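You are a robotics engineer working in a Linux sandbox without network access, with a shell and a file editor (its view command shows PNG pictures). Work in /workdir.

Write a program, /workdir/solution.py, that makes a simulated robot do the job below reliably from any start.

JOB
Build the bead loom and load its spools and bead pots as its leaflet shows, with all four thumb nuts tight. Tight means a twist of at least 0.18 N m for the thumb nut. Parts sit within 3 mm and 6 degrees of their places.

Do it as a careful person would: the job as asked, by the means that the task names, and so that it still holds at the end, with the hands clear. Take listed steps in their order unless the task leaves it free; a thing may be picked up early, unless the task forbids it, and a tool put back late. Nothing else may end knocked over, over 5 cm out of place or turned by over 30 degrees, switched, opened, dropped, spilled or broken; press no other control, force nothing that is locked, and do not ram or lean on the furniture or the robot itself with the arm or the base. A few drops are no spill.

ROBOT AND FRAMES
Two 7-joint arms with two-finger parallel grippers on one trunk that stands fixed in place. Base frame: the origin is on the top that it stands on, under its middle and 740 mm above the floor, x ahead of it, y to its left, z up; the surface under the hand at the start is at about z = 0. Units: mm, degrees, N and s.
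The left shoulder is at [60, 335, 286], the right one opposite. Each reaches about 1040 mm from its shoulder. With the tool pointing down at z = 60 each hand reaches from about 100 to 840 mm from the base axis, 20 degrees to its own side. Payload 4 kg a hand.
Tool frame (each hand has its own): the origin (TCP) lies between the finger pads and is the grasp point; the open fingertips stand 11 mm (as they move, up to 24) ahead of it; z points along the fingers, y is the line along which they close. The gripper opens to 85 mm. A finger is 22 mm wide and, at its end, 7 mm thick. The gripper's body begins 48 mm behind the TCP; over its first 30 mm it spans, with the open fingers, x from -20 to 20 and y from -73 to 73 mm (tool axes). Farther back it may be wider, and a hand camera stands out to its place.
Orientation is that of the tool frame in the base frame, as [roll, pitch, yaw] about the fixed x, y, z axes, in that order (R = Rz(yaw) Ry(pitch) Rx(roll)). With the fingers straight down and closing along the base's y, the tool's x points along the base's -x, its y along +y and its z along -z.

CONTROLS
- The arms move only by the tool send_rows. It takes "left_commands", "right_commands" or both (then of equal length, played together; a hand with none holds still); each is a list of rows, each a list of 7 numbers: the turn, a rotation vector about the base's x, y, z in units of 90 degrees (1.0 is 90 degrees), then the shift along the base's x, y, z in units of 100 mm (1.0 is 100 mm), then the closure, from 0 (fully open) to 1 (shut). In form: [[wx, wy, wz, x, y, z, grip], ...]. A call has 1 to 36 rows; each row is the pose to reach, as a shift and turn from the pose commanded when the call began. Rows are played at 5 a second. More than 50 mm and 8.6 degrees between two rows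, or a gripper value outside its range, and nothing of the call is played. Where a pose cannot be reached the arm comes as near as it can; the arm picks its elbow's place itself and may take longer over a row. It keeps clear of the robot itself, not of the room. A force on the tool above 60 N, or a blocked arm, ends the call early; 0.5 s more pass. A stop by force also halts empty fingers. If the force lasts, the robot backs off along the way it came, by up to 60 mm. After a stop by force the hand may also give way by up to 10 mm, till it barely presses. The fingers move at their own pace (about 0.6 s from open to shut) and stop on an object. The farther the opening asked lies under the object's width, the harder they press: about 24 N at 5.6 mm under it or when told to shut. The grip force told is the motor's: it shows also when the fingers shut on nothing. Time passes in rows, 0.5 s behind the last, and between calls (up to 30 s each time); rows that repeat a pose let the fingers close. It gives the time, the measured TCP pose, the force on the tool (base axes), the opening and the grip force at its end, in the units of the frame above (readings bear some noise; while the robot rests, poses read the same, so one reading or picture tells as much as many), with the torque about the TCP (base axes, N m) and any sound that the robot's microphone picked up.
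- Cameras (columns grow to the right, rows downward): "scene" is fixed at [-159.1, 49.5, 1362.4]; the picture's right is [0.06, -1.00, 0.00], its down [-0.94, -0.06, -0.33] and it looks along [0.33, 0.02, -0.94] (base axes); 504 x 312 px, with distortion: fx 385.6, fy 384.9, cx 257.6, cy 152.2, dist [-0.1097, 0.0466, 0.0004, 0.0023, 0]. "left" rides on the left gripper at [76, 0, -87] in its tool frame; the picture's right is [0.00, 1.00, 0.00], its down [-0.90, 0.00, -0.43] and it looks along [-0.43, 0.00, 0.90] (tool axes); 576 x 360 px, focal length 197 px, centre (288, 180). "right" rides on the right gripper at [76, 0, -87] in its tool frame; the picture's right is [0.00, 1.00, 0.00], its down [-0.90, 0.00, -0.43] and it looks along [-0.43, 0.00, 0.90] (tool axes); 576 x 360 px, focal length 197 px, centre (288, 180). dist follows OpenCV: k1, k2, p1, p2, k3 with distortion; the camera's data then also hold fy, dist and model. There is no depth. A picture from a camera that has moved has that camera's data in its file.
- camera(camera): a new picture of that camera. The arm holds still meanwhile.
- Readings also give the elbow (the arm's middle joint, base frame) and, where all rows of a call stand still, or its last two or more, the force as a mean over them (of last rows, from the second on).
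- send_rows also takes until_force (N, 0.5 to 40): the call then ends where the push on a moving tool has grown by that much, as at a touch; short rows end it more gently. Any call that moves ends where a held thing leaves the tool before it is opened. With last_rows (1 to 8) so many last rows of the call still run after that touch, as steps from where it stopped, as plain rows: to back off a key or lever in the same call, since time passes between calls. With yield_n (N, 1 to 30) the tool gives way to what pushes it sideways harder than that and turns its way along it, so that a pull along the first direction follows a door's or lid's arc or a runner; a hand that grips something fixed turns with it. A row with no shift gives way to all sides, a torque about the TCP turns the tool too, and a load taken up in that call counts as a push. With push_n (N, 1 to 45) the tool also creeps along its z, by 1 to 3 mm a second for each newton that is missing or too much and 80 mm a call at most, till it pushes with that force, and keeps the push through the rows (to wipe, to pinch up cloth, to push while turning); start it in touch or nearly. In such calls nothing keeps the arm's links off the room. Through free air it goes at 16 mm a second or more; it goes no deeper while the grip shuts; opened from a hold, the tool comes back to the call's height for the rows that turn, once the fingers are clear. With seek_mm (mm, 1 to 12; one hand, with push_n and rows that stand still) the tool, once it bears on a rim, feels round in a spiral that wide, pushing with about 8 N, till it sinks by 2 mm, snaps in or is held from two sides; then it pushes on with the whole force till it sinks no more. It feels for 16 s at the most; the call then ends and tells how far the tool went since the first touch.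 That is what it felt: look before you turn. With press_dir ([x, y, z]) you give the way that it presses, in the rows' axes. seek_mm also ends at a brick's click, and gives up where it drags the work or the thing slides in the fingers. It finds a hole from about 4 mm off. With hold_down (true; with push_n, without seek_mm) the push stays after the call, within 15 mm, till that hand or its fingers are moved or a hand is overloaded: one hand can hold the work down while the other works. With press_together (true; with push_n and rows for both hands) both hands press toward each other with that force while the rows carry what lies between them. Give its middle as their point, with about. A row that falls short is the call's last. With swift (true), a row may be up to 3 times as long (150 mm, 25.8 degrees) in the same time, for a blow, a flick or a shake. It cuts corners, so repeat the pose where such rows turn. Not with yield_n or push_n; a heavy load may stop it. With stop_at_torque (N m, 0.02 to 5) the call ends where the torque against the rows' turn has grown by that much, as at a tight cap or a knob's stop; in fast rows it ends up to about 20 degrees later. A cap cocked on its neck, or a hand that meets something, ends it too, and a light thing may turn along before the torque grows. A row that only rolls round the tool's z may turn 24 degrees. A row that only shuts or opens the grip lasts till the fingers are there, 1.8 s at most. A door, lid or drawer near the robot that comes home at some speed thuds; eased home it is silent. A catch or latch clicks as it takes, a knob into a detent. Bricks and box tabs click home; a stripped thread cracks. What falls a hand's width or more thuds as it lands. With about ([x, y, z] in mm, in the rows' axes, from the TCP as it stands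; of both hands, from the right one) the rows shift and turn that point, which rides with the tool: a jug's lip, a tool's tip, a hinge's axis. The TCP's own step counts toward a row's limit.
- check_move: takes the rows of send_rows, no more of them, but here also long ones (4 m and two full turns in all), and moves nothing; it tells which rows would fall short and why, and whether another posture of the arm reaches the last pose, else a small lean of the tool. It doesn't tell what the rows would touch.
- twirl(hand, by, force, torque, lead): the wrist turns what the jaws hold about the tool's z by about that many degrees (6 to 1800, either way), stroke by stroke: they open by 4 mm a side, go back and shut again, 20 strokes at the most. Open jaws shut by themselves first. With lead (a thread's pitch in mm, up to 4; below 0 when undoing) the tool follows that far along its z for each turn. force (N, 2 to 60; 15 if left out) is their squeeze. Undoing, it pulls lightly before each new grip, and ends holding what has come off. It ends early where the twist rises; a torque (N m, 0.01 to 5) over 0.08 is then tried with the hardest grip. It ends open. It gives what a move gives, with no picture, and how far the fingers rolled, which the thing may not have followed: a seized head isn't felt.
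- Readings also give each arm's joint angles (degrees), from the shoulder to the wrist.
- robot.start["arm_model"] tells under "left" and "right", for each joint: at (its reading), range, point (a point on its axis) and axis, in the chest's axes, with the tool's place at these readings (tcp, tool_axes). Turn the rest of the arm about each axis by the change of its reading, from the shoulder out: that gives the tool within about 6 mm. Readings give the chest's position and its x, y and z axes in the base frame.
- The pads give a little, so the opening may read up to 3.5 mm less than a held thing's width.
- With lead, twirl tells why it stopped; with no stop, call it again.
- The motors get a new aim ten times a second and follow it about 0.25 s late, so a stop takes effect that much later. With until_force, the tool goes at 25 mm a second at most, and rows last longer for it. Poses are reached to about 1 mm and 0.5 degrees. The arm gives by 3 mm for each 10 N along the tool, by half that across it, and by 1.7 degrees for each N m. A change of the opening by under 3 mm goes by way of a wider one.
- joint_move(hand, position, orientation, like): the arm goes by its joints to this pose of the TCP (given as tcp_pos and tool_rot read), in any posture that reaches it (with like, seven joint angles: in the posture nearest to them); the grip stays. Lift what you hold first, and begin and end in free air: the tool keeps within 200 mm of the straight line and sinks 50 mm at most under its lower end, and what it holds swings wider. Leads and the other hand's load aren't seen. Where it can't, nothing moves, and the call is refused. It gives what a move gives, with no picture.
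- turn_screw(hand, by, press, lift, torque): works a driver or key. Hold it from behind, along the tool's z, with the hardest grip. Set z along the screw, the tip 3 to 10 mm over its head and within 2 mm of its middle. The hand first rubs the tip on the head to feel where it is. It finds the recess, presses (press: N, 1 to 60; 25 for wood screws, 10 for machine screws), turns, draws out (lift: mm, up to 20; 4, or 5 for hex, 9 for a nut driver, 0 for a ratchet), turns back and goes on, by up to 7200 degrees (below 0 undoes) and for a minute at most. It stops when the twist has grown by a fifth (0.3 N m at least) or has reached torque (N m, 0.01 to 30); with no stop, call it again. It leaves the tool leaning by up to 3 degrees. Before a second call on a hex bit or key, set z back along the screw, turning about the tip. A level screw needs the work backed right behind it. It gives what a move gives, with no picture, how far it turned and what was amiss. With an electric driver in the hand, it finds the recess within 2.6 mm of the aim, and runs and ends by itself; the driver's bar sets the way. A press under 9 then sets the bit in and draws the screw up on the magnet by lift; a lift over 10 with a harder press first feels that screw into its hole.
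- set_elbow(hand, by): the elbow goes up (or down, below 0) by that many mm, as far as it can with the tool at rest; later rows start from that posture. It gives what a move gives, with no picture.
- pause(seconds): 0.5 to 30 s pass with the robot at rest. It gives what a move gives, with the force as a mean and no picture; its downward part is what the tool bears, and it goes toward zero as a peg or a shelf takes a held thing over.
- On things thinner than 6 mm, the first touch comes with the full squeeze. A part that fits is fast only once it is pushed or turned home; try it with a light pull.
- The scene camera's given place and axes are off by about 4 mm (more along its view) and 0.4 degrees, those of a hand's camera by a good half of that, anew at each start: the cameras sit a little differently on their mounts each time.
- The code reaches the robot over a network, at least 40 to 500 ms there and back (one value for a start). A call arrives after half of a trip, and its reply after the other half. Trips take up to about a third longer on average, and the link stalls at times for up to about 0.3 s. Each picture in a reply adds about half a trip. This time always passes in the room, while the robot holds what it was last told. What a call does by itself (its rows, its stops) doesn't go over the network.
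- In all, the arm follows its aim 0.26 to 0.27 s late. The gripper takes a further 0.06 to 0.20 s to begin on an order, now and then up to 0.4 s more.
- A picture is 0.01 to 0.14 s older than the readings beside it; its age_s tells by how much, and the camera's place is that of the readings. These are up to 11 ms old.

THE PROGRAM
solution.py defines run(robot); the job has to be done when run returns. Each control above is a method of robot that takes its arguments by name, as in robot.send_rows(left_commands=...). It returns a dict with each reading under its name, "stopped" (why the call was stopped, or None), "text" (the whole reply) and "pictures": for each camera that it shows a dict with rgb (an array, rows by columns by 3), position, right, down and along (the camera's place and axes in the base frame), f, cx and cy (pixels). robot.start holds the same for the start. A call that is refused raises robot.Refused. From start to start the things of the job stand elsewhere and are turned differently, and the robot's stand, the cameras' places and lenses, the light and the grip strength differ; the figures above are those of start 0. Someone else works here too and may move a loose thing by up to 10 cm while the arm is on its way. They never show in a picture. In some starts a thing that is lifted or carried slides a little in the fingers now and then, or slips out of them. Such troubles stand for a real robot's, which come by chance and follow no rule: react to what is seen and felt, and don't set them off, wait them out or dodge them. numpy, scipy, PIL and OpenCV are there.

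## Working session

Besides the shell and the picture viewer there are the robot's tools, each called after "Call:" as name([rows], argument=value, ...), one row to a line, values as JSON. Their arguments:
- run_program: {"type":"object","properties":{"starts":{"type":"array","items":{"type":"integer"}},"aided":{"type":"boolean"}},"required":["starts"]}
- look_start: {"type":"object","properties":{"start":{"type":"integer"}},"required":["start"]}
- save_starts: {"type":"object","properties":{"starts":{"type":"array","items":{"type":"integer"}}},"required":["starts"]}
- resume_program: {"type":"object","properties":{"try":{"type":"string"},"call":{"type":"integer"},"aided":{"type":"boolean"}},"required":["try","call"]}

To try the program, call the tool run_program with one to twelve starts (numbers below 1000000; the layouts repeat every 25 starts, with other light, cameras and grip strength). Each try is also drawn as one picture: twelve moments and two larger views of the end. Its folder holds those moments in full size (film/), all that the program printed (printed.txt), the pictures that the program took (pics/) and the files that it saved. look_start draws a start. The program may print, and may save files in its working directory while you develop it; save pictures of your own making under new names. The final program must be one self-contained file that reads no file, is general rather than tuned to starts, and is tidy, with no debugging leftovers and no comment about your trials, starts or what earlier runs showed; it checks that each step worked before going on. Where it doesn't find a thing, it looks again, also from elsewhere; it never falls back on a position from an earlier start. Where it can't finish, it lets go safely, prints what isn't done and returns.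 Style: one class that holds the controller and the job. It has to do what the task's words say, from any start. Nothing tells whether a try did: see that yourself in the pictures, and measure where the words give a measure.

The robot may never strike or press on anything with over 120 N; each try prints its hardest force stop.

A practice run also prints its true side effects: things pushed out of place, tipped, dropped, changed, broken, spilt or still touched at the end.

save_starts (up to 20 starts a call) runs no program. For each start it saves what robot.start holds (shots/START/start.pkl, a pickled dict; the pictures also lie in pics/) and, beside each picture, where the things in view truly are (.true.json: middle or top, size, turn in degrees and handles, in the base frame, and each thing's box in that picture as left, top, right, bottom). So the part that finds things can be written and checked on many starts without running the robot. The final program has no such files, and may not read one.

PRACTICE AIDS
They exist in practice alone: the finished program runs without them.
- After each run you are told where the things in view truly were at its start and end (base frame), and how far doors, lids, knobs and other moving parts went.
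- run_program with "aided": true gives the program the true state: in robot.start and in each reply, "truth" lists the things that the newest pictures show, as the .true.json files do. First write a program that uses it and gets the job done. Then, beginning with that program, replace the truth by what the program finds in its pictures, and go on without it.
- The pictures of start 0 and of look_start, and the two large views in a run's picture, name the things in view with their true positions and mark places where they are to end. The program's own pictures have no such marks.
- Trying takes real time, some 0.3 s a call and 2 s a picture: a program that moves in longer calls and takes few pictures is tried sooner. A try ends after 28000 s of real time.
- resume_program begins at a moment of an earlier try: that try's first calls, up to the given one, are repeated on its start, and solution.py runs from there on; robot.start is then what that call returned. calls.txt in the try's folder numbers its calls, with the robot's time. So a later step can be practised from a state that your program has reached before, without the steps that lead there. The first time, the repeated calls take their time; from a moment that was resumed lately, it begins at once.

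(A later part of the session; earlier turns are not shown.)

```bash
cd /workdir && for s in 0 2 3 6 8 9 14; do echo "== $s"; grep -v -E "seen seat_part [0-9]+ 0\.[4-9]|  roll (left|right) 225.0 225.0|twirl|tight|PLAN .* seat|LEFT" runs/022_start$s/trace.txt | sed 's/the force on the tool changed/touch/; s/\.0\b//g' | cut -c1-170; done
```

```text
== 0
138 kit True [510. 410.] 24 {} ['left', 'right'] cpu 51 wall 314
459   slide pick_up the arm was blocked (upper arm miss [0.5, -12, 28.8] F [-0.2, -0.4, 0.2] gap 37
480   SEARCH [377, 279] 43 views 43-47 gone [] new [] moved []
480   PICK FAILED
506   slide pick_up the arm was blocked (upper arm miss [3, -12.3, 23.5] F [-0.5, -0.8, -0.1] gap 37.3
527   SEARCH [375, 277] 42 views 49-53 gone [] new [] moved []
527   PICK FAILED
551   slide pick_up the arm was blocked (upper arm miss [1.8, -11.8, 24.3] F [-1, -0.6, 0.1] gap 36.9
572   SEARCH [377, 279] 43 views 55-59 gone [] new [] moved []
572   PICK FAILED
602   slide pick_up the arm was blocked (upper arm miss [1.7, -12.2, 25.1] F [0.5, -0.5, -0.9] gap 37.7
626   SEARCH [375, 277] 42 views 61-65 gone [] new [] moved []
626   PICK FAILED
1474   base True [-2.8, 0.2] -0.57
1487   slide insert touch  miss [0.9, 0.5, 8.4] F [0.4, -0.4, 0.5] gap 23.8
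1487   SEEK stopped in row 2 (right hand): it sank and bears again, or is held from two sides; the commanded pos ['first touch: [2.3, -2.3, -6.1]']
1507   base True [2.2, -1.1] -0.09
1766   seen pick_up 106 0.46=0.72x0.40 n72 [0.2, 0.7] -0
1816   seen seat_part 109 0.39=0.51x0.59 n52 [-0.2, -0.5] 0
1862   slide insert touch  miss [0.6, 1.2, 14.9] F [0, -0.4, -1] gap 6
1862   SEEK  ['first touch: [2.4, -1.6, -2.3]']
1888   seen seat_part 113 0.28=0.40x0.47 n86 [-0.7, -0.7] 0
1905   base True [1.2, -1.4] -0.52
1905   SEARCH [411, 133] 29 views 114-118 gone [] new [] moved ['pin[409, 132, 36]t0>pin[411, 130, 31]t0']
1918   seen pick_up 119 0.56=0.71x0.63 n80 [-0.4, -1.5] -0
1931   TRUE SLIDE 120 [0.4, -0.8, 4.7]
1937   TRUE SLIDE 121 [0, -0.1, 5.2]
1944   slide insert touch  miss [-0.7, 1.8, 10.8] F [-0.2, -0.1, 2.4] gap 6.1
== 2
173   SEARCH [581, 760] 27 views 18-22 gone [] new ['teal pot[582, 761, 16]t0 0.46'] moved []
173 kit True [510. 810.] 20 {} ['left', 'right'] cpu 41 wall 310
468 PLAN comb[347, 785, 10]t0 left c12=g1+3+0 t10/0 gap48 STAGE 3s w612
503   slide set_down touch  miss [0.2, 0, 3.1] F [1, -0.3, -0.5] gap 20
516   SEARCH [323, 247] 29 views 53-55 gone [] new [] moved ['comb[320, 249, 11]t0>comb[321, 249, 9]t0']
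734   base True [-0.2, 1.9] -0.13
1340   base True [-2.4, 0.6] -1.01
1400 PLAN teal pot[582, 761, 16]t0 left c13=g1+4+0 t10/0 gap45 STAGE 2s w1794
1442   slide set_down touch  miss [0.1, -1, 2.8] F [0.2, -0.4, 0.6] gap 28.7
1455   SEARCH [403, 268] 30 views 90-92 gone [] new [] moved ['teal pot[400, 268, 17]t0>teal pot[400, 270, 15]t0']
1564   slide insert the held thing left the tool;  miss [0.1, -0.8, 30.3] F [-1.1, -0.2, 0] gap 0
1564   DROPPED pin at [406, 534, 126] had gap 6 in insert
1591   SEARCH [395, 531] 53 views 103-109 gone [] new [] moved []
1608   SEARCH [437, 632] 29 views 110-113 gone [] new [] moved []
1620   SEARCH [440, 572] 27 views 114-117 gone [] new [] moved []
1633   SEARCH [439, 517] 29 views 118-121 gone [] new ['pin[407, 535, 45]t0 0.43'] moved []
1633   INSERT FAILED
1646   seen pick_up 122 0.40=0.51x0.62 n100 [-1.1, 0.1] -0
1657   TRUE SLIDE 123 [-0.5, -0.5, -9]
1662   TRUE SLIDE 124 [-0.5, 0.6, -9.2]
1670   slide insert touch  miss [0.1, -0.2, 11.8] F [0.9, -1.1, 0.7] gap 6.1
1671   slide insert touch  miss [0.3, 0, 10.7] F [0.7, 0, -0.6] gap 6.1
== 3
125 kit True [510. 460.] 24 {} ['left', 'right'] cpu 35 wall 254
164   seen pick_up 22 0.48=0.75x0.40 n105 [-0.4, 0.1] 0
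297 PLAN cheek[437, 444, 26]t0 left c15=g1+5+1 t16/15 gap44 STAGE 6s w479
343   slide set_down touch  miss [-0, -0.2, 1.2] F [0.1, -0.1, 0.4] gap 16.2
357   SEARCH [141, 157] 29 views 36-38 gone [] new [] moved ['cheek[140, 157, 26]t0>cheek[139, 154, 26]t0']
438   SEARCH [358, 391] 42 views 44-47 gone ['roller[358, 391, 12]t0'] new ['roller[312, 387, 12]t0 0.69'] moved []
438   PICK FAILED
568 PLAN comb[264, 103, 10]t0 left c12=g3+1+0 t0/0 gap24 STAGE 2s w725
616   SEARCH [460, -123] 28 views 62-64 gone [] new [] moved []
844   base True [1.1, -0.8] -0.7
1061   roll left 225 141 stopped in row 11 (left hand): the arm was blocked (upper arm on something outside); the c [390, 232.4, 114.6] [-24, 35, -57, 120, 42, 47, 37] F 
1274   base True [0.7, 1.1] -0.06
1472   base True [-1.8, 0.2] -0.08
== 6
100 kit True [510. 710.] 21 {} ['left', 'right'] cpu 32 wall 195
373   slide rise the held thing left the tool;  miss [-0.3, -0.7, -108.7] F [1, -1.7, -0.2] gap 0
375   DROPPED roller at [302, 595, 160] had gap 20.1 in pick_up
394   SEARCH [302, 592] 59 views 36-41 gone [] new ['roller[304, 593, 12]t0 0.54'] moved []
394   PICK FAILED
799   slide insert touch  miss [-0, -0, 4.3] F [-0.7, -0.3, 0.7] gap 23.9
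977   slide rise the held thing left the tool;  miss [-0.9, 0.3, -6.7] F [-0.2, -0.1, 0.8] gap 0
977   DROPPED nut at [130, 403, 162] had gap 24.3 in pick_up
985   SEARCH [146, 411] 50 views 69-71 gone ['nut[171, 352, 8]t0'] new ['nut[132, 408, 8]t0 0.67'] moved []
998   SEARCH [136, 412] 29 views 72-75 gone [] new ['nut[171, 352, 8]t0 0.62'] moved []
998   PICK FAILED
1023   base True [1.5, 0] 0.21
1371   seen pick_up 86 0.49=0.54x0.81 n72 [0.2, -0] 0
1384   base True [-1, 0.7] -0.61
1415   seen pick_up 90 0.44=0.66x0.44 n72 [-0.4, -0.5] -0
1500   seen pick_up 98 0.65=0.71x0.84 n103 [-1.4, -0.6] -0
1530   slide insert touch  miss [0.3, 0.4, 15.3] F [0, 0.9, 0.7] gap 6
1530   SEEK stopped in row 2 (left hand): it sank and bears again, or is held from two sides; the commanded pose ['rst touch: [-0.8, -0.9, -12.1]']
== 8
140 kit True [458. 410.] 25 {} ['left', 'right'] cpu 49 wall 309
544   slide rise the held thing left the tool;  miss [0.4, 1.6, 0.1] F [0.1, -0.2, 0.4] gap 0.1
544   DROPPED nut at [158, 99, 161] had gap 24 in pick_up
563   SEARCH [158, 97] 61 views 56-61 gone [] new ['nut[164, 101, 22]t0 0.66'] moved []
563   PICK FAILED
1004   slide insert touch  miss [0.8, 0.4, 8.7] F [0, 0.1, 0.9] gap 24
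1004   SEEK stopped in row 2 (left hand): it sank and bears again, or is held from two sides; the commanded pose ['irst touch: [-2.8, -0.8, -6.2]']
1028   roll left 225 114 stopped in row 10 (left hand): the arm was blocked (upper arm on something outside); the c [237.3, 184.5, 114.7] [-16, 29, -74, 140, 46, 41, 13] 
1247   base True [0.8, 1.9] -1.07
1279   roll left 225 117 stopped in row 9 (left hand): the arm was blocked (upper arm on something outside); the co [321.6, 188, 117.9] [-15, 29, -59, 129, 40, 42, 14] F 
1492   base True [0.9, 1.6] -0.37
== 9
114 kit True [508. 710.] 22 {} ['left', 'right'] cpu 59 wall 277
220   seen pick_up 24 0.47=0.75x0.39 n126 [-0.1, -0.6] -0.3
445   seen pick_up 40 0.48=0.52x0.86 n174 [-0.2, 0.2] 0.1
620   base True [-1, -0.8] -0.07
620   SEARCH [311, 606] 43 views 53-59 gone ['nut[313, 607, 8]t0'] new ['nut[383, 602, 8]t0 0.61'] moved []
620   PICK FAILED
851   base True [1.2, 1.6] -0.5
1474   base True [-1.7, 1.6] -0.9
1666   seen pick_up 96 0.48=0.59x0.68 n112 [0.1, -0.1] -0
== 14
120 kit True [510. 410.] 23 {} ['left', 'right'] cpu 42 wall 280
511   slide pick_up the arm was blocked (upper arm miss [2.7, -11.5, 52.9] F [0.9, 0.3, 0.1] gap 37.1
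528   SEARCH [352, 358] 37 views 50-53 gone [] new [] moved []
528   PICK FAILED
552   slide pick_up the arm was blocked (upper arm miss [0.2, -0.6, -9.2] F [-0.5, 1.3, -0.1] gap 19.8
556   slide rise the arm was blocked; the comma miss [-1.7, -13.6, -93.4] F [0, 0.4, -0.5] gap 37
573   SEARCH [352, 358] 37 views 55-58 gone [] new [] moved []
573   PICK FAILED
826   seen pick_up 68 0.39=0.64x0.37 n68 [0.1, 0.2] 0
1045   base True [-1.3, 0.4] -1.33
1083   roll left 225 127 stopped in row 10 (left hand): the arm was blocked (upper arm on something outside); the c [378.4, 182.2, 116.6] [-13, 33, -54, 119, 39, 46, 31] 
1256 PLAN nut[270, 234, 8]t174 right c63=g7+7+1 t7/0 gap43 STAGE 5s w1618
1281   seen pick_up 78 0.46=0.61x0.57 n108 [0, -0.1] 0.5
1303   slide set_down touch  miss [0.5, 0.3, 3.3] F [-0.2, 0, -0.1] gap 24
1319   SEARCH [321, -171] 29 views 80-82 gone ['nut[320, -171, 15]t180'] new ['nut[323, -167, 11]t172 0.44'] moved []
1319 PLAN nut[323, -167, 11]t172 right c36=g1+9+2 t54/30 gap54 STAGE 13s w1685
1388   SEARCH [179, -133] 29 views 85-87 gone [] new [] moved ['nut[180, -132, 14]t90>nut[180, -133, 13]t88']
1613   base True [-1.1, 0.6] -0.27
1754   slide insert touch  miss [0.2, 0.2, 15.6] F [-0.1, 0.2, -0.6] gap 5.8
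1754   SEEK stopped in row 2 (right hand): it sank and bears again, or is held from two sides; the commanded pos ['rst touch: [-0.8, -0.8, -12.7]']
1792   base True [-1.3, -0.4] 0.08
1877   slide pick_up the arm was blocked (upper arm miss [4.5, -0.7, 10] F [0.1, 1.1, -0.4] gap 43.2
1894   SEARCH [446, 361] 36 views 118-121 gone [] new [] moved []
1894   PICK FAILED
```

```bash
cd /workdir; wc -l src/*.py dev/*.py; cat src/a_geom.py src/b_parts.py src/c_arm.py
```

```text
   154 src/a_geom.py
   120 src/b_parts.py
   135 src/c_arm.py
    98 src/d_view.py
   162 src/e_fit.py
   231 src/f_find.py
    75 src/g_grip.py
   311 src/m_class.py
   141 src/n_search.py
   144 src/p_plan.py
   296 src/r_job.py
    16 dev/allparts.py
     1 dev/am1.py
    12 dev/collate.py
    22 dev/e1.py
    38 dev/e2.py
    20 dev/e3.py
    18 dev/e4.py
    18 dev/e5.py
     8 dev/e6.py
    16 dev/e7.py
    27 dev/e8.py
    11 dev/e9.py
     6 dev/ed.py
    10 dev/fake.py
   109 dev/job_tail.py
    25 dev/kin0.py
    23 dev/leaf.py
    32 dev/lib0.py
    39 dev/load.py
   111 dev/meas.py
    38 dev/mech.py
    18 dev/rect.py
    18 dev/rl.py
     6 dev/sheet.py
    18 dev/survey_tail.py
     3 dev/t1.py
    22 dev/t10.py
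    11 dev/t11.py
    13 dev/t12.py
    14 dev/t13.py
    33 dev/t14.py
    13 dev/t15.py
    10 dev/t16.py
    17 dev/t17.py
    21 dev/t18.py
    16 dev/t19.py
    15 dev/t2.py
     5 dev/t20.py
    11 dev/t21.py
    40 dev/t3.py
    17 dev/t4.py
    17 dev/t5.py
    18 dev/t6.py
    10 dev/t7.py
    11 dev/t8.py
    16 dev/t9.py
     8 dev/t_mat.py
    12 dev/t_survey.py
     9 dev/u1.py
     7 dev/u2.py
    21 dev/u3.py
     9 dev/u4.py
    13 dev/u5.py
    14 dev/u6.py
     8 dev/u7.py
  2961 total
"""Builds the bead loom and loads its bead pots and spools as its leaflet shows.

Units are mm, degrees and N. A pose is a 4 x 4 matrix in the robot's base frame.
"""
from collections import Counter
from functools import cache
from itertools import islice, product
from types import SimpleNamespace

import cv2
import numpy as np
from scipy import ndimage
from scipy.sparse.csgraph import dijkstra
from scipy.spatial import KDTree
from scipy.spatial.transform import Rotation

# ---------------------------------------------------------------- geometry


def pose(shift=(0, 0, 0), turn=(0, 0, 0)):
    """The pose with this position and this rotation vector."""
    m = np.eye(4)
    m[:3, :3] = Rotation.from_rotvec(turn, degrees=True).as_matrix()
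    m[:3, 3] = shift
    return m


def spin(yaw):
    return pose(turn=(0, 0, yaw))


def pitch(angle):
    return pose(turn=(0, angle, 0))


def raised(m, height):
    """A pose, or each of many, moved straight up."""
    m = m.copy()
    m[..., 2, 3] += height
    return m


def inverse(m):
    return np.linalg.inv(m)


def carry(m, points):
    """Points taken out of the frame m (or out of each of many)."""
    return np.asarray(points, float) @ np.swapaxes(m[..., :3, :3], -1, -2) + m[..., None, :3, 3]


def turn_between(a, b):
    """The rotation vector, in base axes, that turns the pose a into b."""
    return Rotation.from_matrix(b[..., :3, :3] @ np.swapaxes(a[..., :3, :3], -1, -2)).as_rotvec(degrees=True)


def norm(v):
    return np.linalg.norm(v, axis=-1)


def grid(*axes):
    return np.stack(np.meshgrid(*axes, indexing='ij'), -1).reshape(-1, len(axes)).astype(float)


def span(low, high, step):
    """Evenly spread values from low to high, at most step apart."""
    return np.linspace(low, high, int(np.ceil((high - low) / step)) + 1)


def box(low, high, stuff):
    low, high = np.array(low, float), np.array(high, float)
    return SimpleNamespace(round=False, centre=(low + high) / 2, half=(high - low) / 2, stuff=stuff)


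def rod(radius, z0, z1, stuff, x=0, y=0):
    """A cylinder along z."""
    return SimpleNamespace(round=True, centre=np.array([x, y, (z0 + z1) / 2]),
                           half=np.array([radius, radius, (z1 - z0) / 2]), stuff=stuff)


def inside(solids, points):
    found = np.zeros(len(points), bool)
    for s in solids:
        d = np.abs(points - s.centre)
        if s.round:
            found |= (norm(d[:, :2]) < s.half[0]) & (d[:, 2] < s.half[2])
        else:
            found |= (d < s.half).all(1)
    return found


def ray_entry(s, eye, rays, shrink=0.0):
    """Where each ray eye + t * ray enters the solid, as t; infinite where it misses."""
    origin, half = eye - s.centre, s.half - shrink
    rays = np.where(np.abs(rays) < 1e-9, 1e-9, rays)
    a, b = (-half - origin) / rays, (half - origin) / rays
    near, far = np.minimum(a, b), np.maximum(a, b)
    if s.round:
        square = (rays[:, :2] ** 2).sum(1)
        middle = -(rays[:, :2] @ origin[:2]) / square
        chord = np.sqrt(np.maximum(middle ** 2 - (origin[:2] @ origin[:2] - half[0] ** 2) / square, 0))
        enter, leave = np.maximum(middle - chord, near[:, 2]), np.minimum(middle + chord, far[:, 2])
    else:
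        enter, leave = near.max(1), far.min(1)
    return np.where((enter < leave) & (enter > 0), enter, np.inf)


def skin(s, step):
    """Points all over a solid's surface."""
    z = span(-s.half[2], s.half[2], step)
    if not s.round:
        points = grid(span(-s.half[0], s.half[0], step), span(-s.half[1], s.half[1], step), z)
        return s.centre + points[(np.abs(points) > s.half - 1e-6).any(1)]
    rings = [(s.half[0], h) for h in z] + [(r, h) for r in span(0, s.half[0], step)[:-1] for h in z[[0, -1]]]
    return s.centre + np.vstack([circle(r, max(int(2 * np.pi * r / step), 8))[0] + (0, 0, h) for r, h in rings])


def prism(profile, half, step):
    """Points all over a body with this outline in y and z, from -half to half in x."""
    profile = np.array(profile, np.float32)
    rim = np.vstack([np.linspace(a, b, int(norm(b - a) / step) + 1, endpoint=False)
                     for a, b in zip(profile, np.roll(profile, -1, 0))])
    face = grid(*(span(low, high, step) for low, high in zip(profile.min(0), profile.max(0))))
    face = face[[cv2.pointPolygonTest(profile, point, False) > 0 for point in face]]
    return np.vstack([np.insert(rim, 0, x, 1) for x in span(-half, half, step)] + [np.insert(face, 0, x, 1) for x in (-half, half)])


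def circle(radius, count):
    """Points round the z axis, with their tangents and outward directions."""
    angle = (np.arange(count) + 0.5) * 2 * np.pi / count
    out = np.c_[np.cos(angle), np.sin(angle), np.zeros(count)]
    return radius * out, np.cross((0, 0, 1), out), out


def sharp_edges(solids, step):
    """Points on the outer edges of a body made of solids, with their tangents."""
    found = []
    for s in solids:
        if s.round:
            points, along, out = circle(s.half[0], max(int(2 * np.pi * s.half[0] / step), 8))
            found += [(s.centre + points + (0, 0, z), along, out, np.cross(out, along))
                      for z in (-s.half[2], s.half[2])]
            continue
        for axis in range(3):
            along, u, v = np.roll(np.eye(3), -axis, 0)
            count = max(int(2 * s.half[axis] / step), 2)
            line = s.centre + np.outer((np.arange(count) + 0.5) / count * 2 - 1, along * s.half)
            found += [(line + (i * u + j * v) * s.half, *np.tile([[along], [u], [v]], (1, count, 1)))
                      for i in (-1, 1) for j in (-1, 1)]
    points, along, u, v = (np.vstack(column) for column in zip(*found))
    filled = sum(inside(solids, points + 0.3 * (i * u + j * v)).astype(int) for i in (-1, 1) for j in (-1, 1))
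    return points[filled % 2 == 1], along[filled % 2 == 1]


# ---------------------------------------------------------------- the kit


def shape(solids, holes=(), grips=(), lifts=(), rests=((0, 0, 0),), leans=(), flips=(), step=3.0, round_about_z=False):
    """The model of a part.

    holes: (x, y, z, radius) of each hole's mouth.
    grips: (point, closing axis, width, how far the fingertips go past the point).
    lifts: more such grips, good only for taking it out of a tight place.
    rests: the turns in which it can lie; the first ones are the handiest.
    leans: the turns in which it may lean on something.
    flips: the poses, other than turns about z of a round part, in which it looks the same.
    """
    points, along = sharp_edges([s for s in solids if s.stuff != 'coil'], step)
    for x, y, z, radius in holes:
        rim, tangent, _ = circle(radius, max(int(2 * np.pi * radius / step), 10))
        points, along = np.vstack([points, rim + (x, y, z)]), np.vstack([along, tangent])
    cloud = np.vstack([skin(s, 1.4 * step) for s in solids])
    middle = (cloud.min(0) + cloud.max(0)) / 2
    core = grid(*(span(low + 1, high - 1, step) for low, high in zip(cloud.min(0), cloud.max(0))))
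    lying = []
    for turn in (*rests, *leans):
        m = pose(turn=turn) @ pose(-middle)
        lying.append(raised(m, -carry(m, cloud)[:, 2].min()))
    return SimpleNamespace(solids=solids, holes=holes, grips=grips, lifts=lifts, edge_points=points, edge_along=along,
                           cloud=cloud, core=core[inside(solids, core)], middle=middle,
                           radius=norm(cloud - middle).max(), step=step,
                           rests=lying[:len(rests)], leans=lying[len(rests):],
                           flips=[np.eye(4), *flips], round=round_about_z)


def pot(colour):
    return shape([rod(13, 0, 25, colour), rod(14, 25, 31, colour)],
                 grips=[((0, 0, 26), Y, 28, 12)], lifts=[((0, 0, 15.5), Z, 31, 6)],
                 rests=[(0, 0, 0), (0, 88, 0), (0, 180, 0)], round_about_z=True)


def spool(colour):
    return shape([rod(13.5, 0, 2, 'white'), rod(12, 2, 34, colour), rod(13.5, 34, 36, 'white')],
                 holes=[(0, 0, 0, 3.5), (0, 0, 36, 3.5)],
                 grips=[((0, 0, 32), Y, 26.5, 16)], lifts=[((0, 0, 18), Z, 36, 6)],
                 rests=[(0, 0, 0), (0, 90, 0)], flips=[pose((0, 0, 36), (0, 180, 0))], round_about_z=True)


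X, Y, Z = np.eye(3)
STUDS = [(u, v) for u in (78, -78) for v in (26, -54)]
SHAPES = {
    'base': shape([box((-145, -70, 0), (145, 70, 18), 'wood')]
                  + [rod(3, 18, 94, 'steel', u, v) for u, v in STUDS]
                  + [rod(3, 18, 30, 'wood', u / 78 * 102, v) for u, v in STUDS],
                  holes=[(u, -26, 18, 14.5) for u in (-40, 0, 40)] + [(u, 50, 18, 4.1) for u in (-28, 28)], step=4.5),
    'rack': shape([box((-140, -16, 0), (140, 16, 14), 'wood')]
                  + [rod(2.3, 14, 20, 'steel', u, 0) for u in (-81, -27, 27, 81)],
                  holes=[(u, 0, 14, 4.1) for u in (-122, 122)], flips=[spin(180)], step=4.5),
    'cheek': shape([box((-35.5, -8, 0), (-13.5, 8, 52), 'walnut'), box((-13.5, -8, 0), (15, 8, 35), 'walnut'),
                    box((15, -8, 0), (24, 8, 23), 'walnut'), box((24, -8, 0), (35.5, 8, 35), 'walnut')],
                   holes=[(-24.5, 0, 52, 3.45), (-0.5, 0, 35, 3.45)],
                   grips=[((-24.5, 0, 36), Y, 16, 16), ((-24.5, 0, 44), Y, 16, 6), ((-4, 0, 26), Y, 16, 12)],
                   lifts=[((0, 0, 24), X, 71, 6), ((-24.5, 0, 46), X, 22, 6), ((29.5, 0, 28), Y, 16, 8)],
                   rests=[(0, 0, 0), (90, 0, 0), (-90, 0, 0), (0, -90, 0)]),
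    'roller': shape([rod(10, -30.5, 30.5, 'wood'), rod(4, -52, 52, 'steel'),
                     rod(12.3, 52, 62.5, 'black'), rod(12.3, -62.5, -52, 'black')],
                    grips=[((0, 0, z), Y, 20, 6) for z in (0, -16, 16)],
                    rests=[(0, 90, 0)], flips=[pitch(180)], round_about_z=True),
    'comb': shape([box((-10, -52, 0), (10, 52, 12), 'wood'), box((-3.5, -26, 12), (3.5, 26, 19), 'coil')],
                  holes=[(0, y, z, 3.5) for y in (-40, 40) for z in (0, 12)],
                  grips=[((0, y, 6), X, 20, 3.5) for y in (0, -18, 18)] + [((0, y, 9), X, 20, 3) for y in (0, -18, 18)],
                  lifts=[((0, y, 16.5), X, 7.2, 2.4) for y in (0, -14, 14)] + [((0, 0, 9.5), Z, 19, 6)],
                  rests=[(0, 0, 0), (0, 90, 0), (0, 133, 0)], flips=[spin(180)]),
    'nut': shape([rod(9, 0, 6, 'brass'), rod(12.9, 6, 16, 'brass')], holes=[(0, 0, 0, 3), (0, 0, 16, 3)],
                 grips=[((0, 0, z), Y, 25.7, depth) for z, depth in ((11, 4.5), (8.5, 3), (13, 3))], lifts=[((0, 0, 8), Z, 16, 6)],
                 rests=[(0, 0, 0), (0, 57, 0), (0, 90, 0), (0, 180, 0)], leans=[(0, 28, 0), (0, 140, 0)],
                 step=2.5, round_about_z=True),
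    'pin': shape([rod(3.4, 0, 13, 'steel'), rod(8, 13, 23, 'black'), rod(3, 23, 62, 'steel')],
                 grips=[((0, 0, 44), Y, 6, 13)], lifts=[((0, 0, 18), Y, 16, 4)],
                 rests=[(0, 0, 0), (0, 97, 0)], leans=[(0, 72, 0), (0, 45, 0)], step=2.0, round_about_z=True),
    'leaflet': shape([box((6, -210, -2), (303, 210, 0), 'white')], step=9.0),
    'red pot': pot('red'), 'white pot': pot('white'), 'teal pot': pot('teal'),
    'blue spool': spool('blue'), 'yellow spool': spool('yellow'),
}

# Each stuff's brightness, red less green and green less blue (logarithms, from the green mat's), and their spread.
COLOURS = {
    'mat': ((-0.2, 0, 0), (0.7, 0.03, 0.04)),
    'grey mat': ((0, 0.06, -0.04), (0.7, 0.03, 0.05)),
    'wood': ((-0.1, 0.23, 0.18), (0.6, 0.045, 0.07)),
    'walnut': ((-0.8, 0.44, 0.21), (0.6, 0.075, 0.11)),
    'brass': ((-0.45, 0.23, 0.54), (0.7, 0.05, 0.12)),
    'steel': ((-0.3, 0.11, 0.02), (0.6, 0.09, 0.15)),
    'coil': ((-0.3, 0.14, 0), (0.4, 0.05, 0.08)),
    'black': ((-1.15, 0.08, -0.04), (0.4, 0.06, 0.11)),
    'white': ((0.3, 0.065, -0.095), (0.4, 0.02, 0.03)),
    'yellow': ((-0.3, 0.28, 0.78), (0.5, 0.04, 0.2)),
    'red': ((-0.7, 1.0, 0), (0.5, 0.3, 0.07)),
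    'teal': ((-0.55, -0.7, -0.12), (0.45, 0.25, 0.06)),
    'blue': ((-0.8, -0.3, -0.5), (0.55, 0.12, 0.12)),
}

# The leaflet's steps: the part, its seat on the loom's base, and how far it slides down into it.
STEPS = [
    [('cheek', pose((u / 78 * 102.5, v, 18), (0, 0, 0 if u > 0 else 180)), 76) for u, v in STUDS],
    [('roller', pose((u, -14, 45), (90, 0, 0)), 12) for u in (122, -122)],
    [('comb', pose((u, -14, 70)), 24) for u in (78, -78)],
    [('nut', pose((u, v, 82)), 5.6) for u, v in STUDS],
    [(name, pose((u, -26, 6)), 12) for name, u in (('red pot', -40), ('white pot', 0), ('teal pot', 40))],
    [('pin', pose((u, 50, 5)), 13) for u in (-28, 28)],
    [(name, pose((u, 50, 28)), 39) for name, u in (('blue spool', -28), ('yellow spool', 28))],
]
STEPS = [[SimpleNamespace(kind=kind, seat=seat, depth=depth) for kind, seat, depth in step] for step in STEPS]
KIT = Counter(place.kind for step in STEPS for place in step)
THREAD = 6.4    # a nut slides down its stud to this height above its seat; the rest takes turning
RUN_DOWN = 1800     # degrees by which a nut can be turned briskly, of about 2160
TWIST = 0.25    # N m, well over the 0.18 that count as tight

# The room, from the far left corner of the green mat.
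MAT = (330, 605)
WALLS = (230, 39)
LEAFLETS = [pose((5, y, 0), (0, -60, 0)) for y in (-306, -903)]     # roughly
NEIGHBOUR = -640    # the things of another job lie to the right of this

# ---------------------------------------------------------------- the robot's body

DOWN = pitch(180)
MOUNT = np.array([[0, -0.9027, -0.4303, 75.67], [1, 0, 0, 0], [0, -0.4303, 0.9027, -87], [0, 0, 0, 1]])
WRIST = 310             # from the TCP back to the wrist's middle
COLUMN = 47             # the radius of an arm's column
TRAVEL = 130            # the hand's lowest point crosses the table at this height
PARKED = (0, -25, 0, 60, 0, 60)
HIGH_POSTURES = [(15, 95, 70), (-5, 95, 55), (-20, 120, 80)]     # shoulder, elbow and wrist, for getting round things


def fingertip(gap):
    """How far the fingertips stand ahead of the TCP."""
    return np.sqrt(57.5 ** 2 - (gap / 2 - 5.7) ** 2) - 33


def hand_boxes(shut, wide):
    """The hand as boxes (low corner, high corner) in the tool's frame, for y >= 0, as its gap goes
    from shut to wide: first the fingers and the palm, then what is mounted on the wrist."""
    y, out, tip, back = shut / 2, wide / 2, fingertip(shut), fingertip(wide)
    return np.array([[(-11.5, y, back - 38), (11.5, out + 7.5, tip)],
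                     [(-11, y, back - 40), (11, out + 13.5, tip - 6)],
                     [(-17, y, back - 52), (17, out + 34, tip - 35)],
                     [(-20, 4 + shut / 5, -95), (20, 63 + 0.16 * wide, tip - 50)],
                     [(-20, 0, -100), (20, 40, -48)],
                     [(-59, 0, -125), (-28, 23, -78)],
                     [(36, 0, -123), (100, 25, -77)],
                     [(30, 0, -183), (88, 49, -140)]])


@cache
def hand_points(shut, wide):
    """Points all over the hand as its gap goes from shut to wide."""
    y, out, tip, back = shut / 2, wide / 2, fingertip(shut), fingertip(wide)
    knuckle = min(61 + 0.17 * wide, 68)
    finger = [(y, tip), (y + 7.5, tip), (out + 7.5, back), (out + 7.5, back - 6), (out + 13.5, back - 6),
              (out + 13.5, back - 38), (y, back - 38)]
    link = [(y, tip - 38), (y + 13.5, tip - 36), (out + 29, back - 43), (out + 31, back - 48), (knuckle, -57 - 0.27 * shut),
            (knuckle, -70 - 0.27 * wide), (41, -100), (0, -100), (0, -48)]
    palm = [(y + 1, tip - 42), (out + 15, back - 42), (41, -75), (41, -130), (0, -130), (0, -48)]
    half = np.vstack([prism(finger, 11.3, 4), prism(link, 15, 7), prism(palm, 20, 8)])
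    mounted = [skin(box(low * (1, 0, 1) - high * Y, high, 'black'), 9) for low, high in hand_boxes(shut, wide)[5:]]
    return np.vstack([half, half * (1, -1, 1), skin(rod(39, -135, -92, 'black'), 9), *mounted])


def corners(boxes):
    """The corners of hand boxes and of their mirror images."""
    picks = grid((0, 1), (0, 1), (0, 1))
    points = (boxes[:, :1] + picks * (boxes[:, 1:] - boxes[:, :1])).reshape(-1, 3)
    return np.vstack([points, points * (1, -1, 1)])


def box_distance(boxes, points):
    """Signed distance of points in the tool's frame from the nearest hand box."""
    x, y, z = (points[..., k].astype(np.float32) for k in range(3))
    y = np.abs(y)
    least = np.full(x.shape, np.inf, np.float32)
    for low, high in boxes.astype(np.float32):
        dx, dz = np.maximum(low[0] - x, x - high[0]), np.maximum(low[2] - z, z - high[2])
        dy = np.maximum(low[1] - y, y - high[1]) if low[1] > 0 else y - high[1]
        outer = np.sqrt(np.maximum(dx, 0) ** 2 + np.maximum(dy, 0) ** 2 + np.maximum(dz, 0) ** 2)
        least = np.minimum(least, outer + np.minimum(np.maximum(np.maximum(dx, dy), dz), 0))
    return least


def balls(points, radius):
    """Rows of x, y, z and radius."""
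    points = np.asarray(points, float)
    return np.concatenate([points, np.full(points.shape[:-1] + (1,), float(radius))], -1)


def forward(arm, joints):
    """For rows of joint angles: the tool's poses, and each joint's point and axis."""
    joints = np.atleast_2d(joints)
    turn, shift = np.tile(np.eye(3), (len(joints), 1, 1)), np.tile(arm.chest, (len(joints), 1))
    points, axes = [], []
    for j, (axis, point) in enumerate(zip(arm.axis, arm.point)):
        cross = np.cross(np.eye(3), axis)
        angle = np.radians(joints[:, j] - arm.at[j])[:, None, None]
        points.append(turn @ point + shift)
        axes.append(turn @ axis)
        turn = turn @ (np.eye(3) + np.sin(angle) * cross + (1 - np.cos(angle)) * cross @ cross)
        shift = points[-1] - turn @ point
    tools = np.tile(np.eye(4), (len(joints), 1, 1))
    tools[:, :3, :3], tools[:, :3, 3] = turn @ arm.tool_axes.T, turn @ arm.tcp + shift
    return tools, np.stack(points, 1), np.stack(axes, 1)


def solve_joints(arm, tools, swivel=0.0, near=None):
    """Elbow-up joint angles for the tool poses, with the third joint at swivel or as in near;
    and whether each pose is reached inside the joints' ranges."""
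    if near is None:
        wrist = tools[:, :3, 3] - WRIST * tools[:, :3, 2] - arm.chest - arm.point[0]
        joints = np.tile([0.0, 30, 0, 100, 0, 60, 0], (len(tools), 1))
        joints[:, 2] = swivel
        joints[:, 0] = np.degrees(np.arctan2(wrist[:, 1], wrist[:, 0])) * np.sign(arm.axis[0, 2])
        now, _, axes = forward(arm, joints)
        across = np.cross(now[:, :3, 0], tools[:, :3, 0]) + np.cross(now[:, :3, 1], tools[:, :3, 1])
        aligned = (now[:, :3, :2] * tools[:, :3, :2]).sum((1, 2))
        joints[:, 6] = np.degrees(np.arctan2((across * axes[:, 6]).sum(1), aligned))
    else:
        joints = np.array(np.broadcast_to(near, (len(tools), 7)), float)
    free = [0, 1, 3, 4, 5, 6]
    low, high = arm.range[:, 0] + 2, arm.range[:, 1] - 2
    for _ in range(16):
        now, points, axes = forward(arm, joints)
        miss = np.c_[tools[:, :3, 3] - now[:, :3, 3], 300 * np.radians(turn_between(now, tools))]
        moves = np.concatenate([np.cross(axes, now[:, None, :3, 3] - points), 300 * axes], 2)[:, free]
        change = np.degrees(np.linalg.solve(moves @ moves.transpose(0, 2, 1) + 25 * np.eye(6), moves @ miss[..., None]))
        joints[:, free] += change[..., 0] / np.maximum(np.abs(change).max(1) / 25, 1)
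        joints[:, :6] = np.clip(joints[:, :6], low[:6], high[:6])
    if near is None:
        joints[:, 6] = (joints[:, 6] + 180) % 360 - 180
    return joints, (norm(miss) < 0.5) & (joints[:, 6] > low[6] + 6) & (joints[:, 6] < high[6] - 6)


def arm_balls(arm, joints):
    """Balls that cover the arm from its shoulder to the gripper's body, for rows of joint angles."""
    tools, points, _ = forward(arm, joints)
    flange = tools[:, :3, 3] - 130 * tools[:, :3, 2]
    links = [(points[:, 1], points[:, 3], 54, 9), (points[:, 3], points[:, 5], 48, 7), (points[:, 5], flange, 42, 7)]
    return np.concatenate([balls(np.linspace(a, b, count + 1, axis=1)[:, 1:], radius)
                           for a, b, radius, count in links], 1)


def stand_balls(arms):
    """Balls that cover the arms' columns and the mast between them."""
    found = [balls(grid([0], [0], range(0, 1000, 25)), 20), balls(grid([0], [0], (10, 40)), 52),
             balls(grid(range(-90, 31, 20), (-12, 12), (85, 110)), 28)]
    for arm in arms:
        x, y, _ = arm.chest + arm.point[0]
        found += [balls(grid([x], [y], range(0, 160, 20)), COLUMN), balls(grid([x], [y], range(180, 310, 25)), COLUMN + 5)]
    return np.vstack(found)
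```

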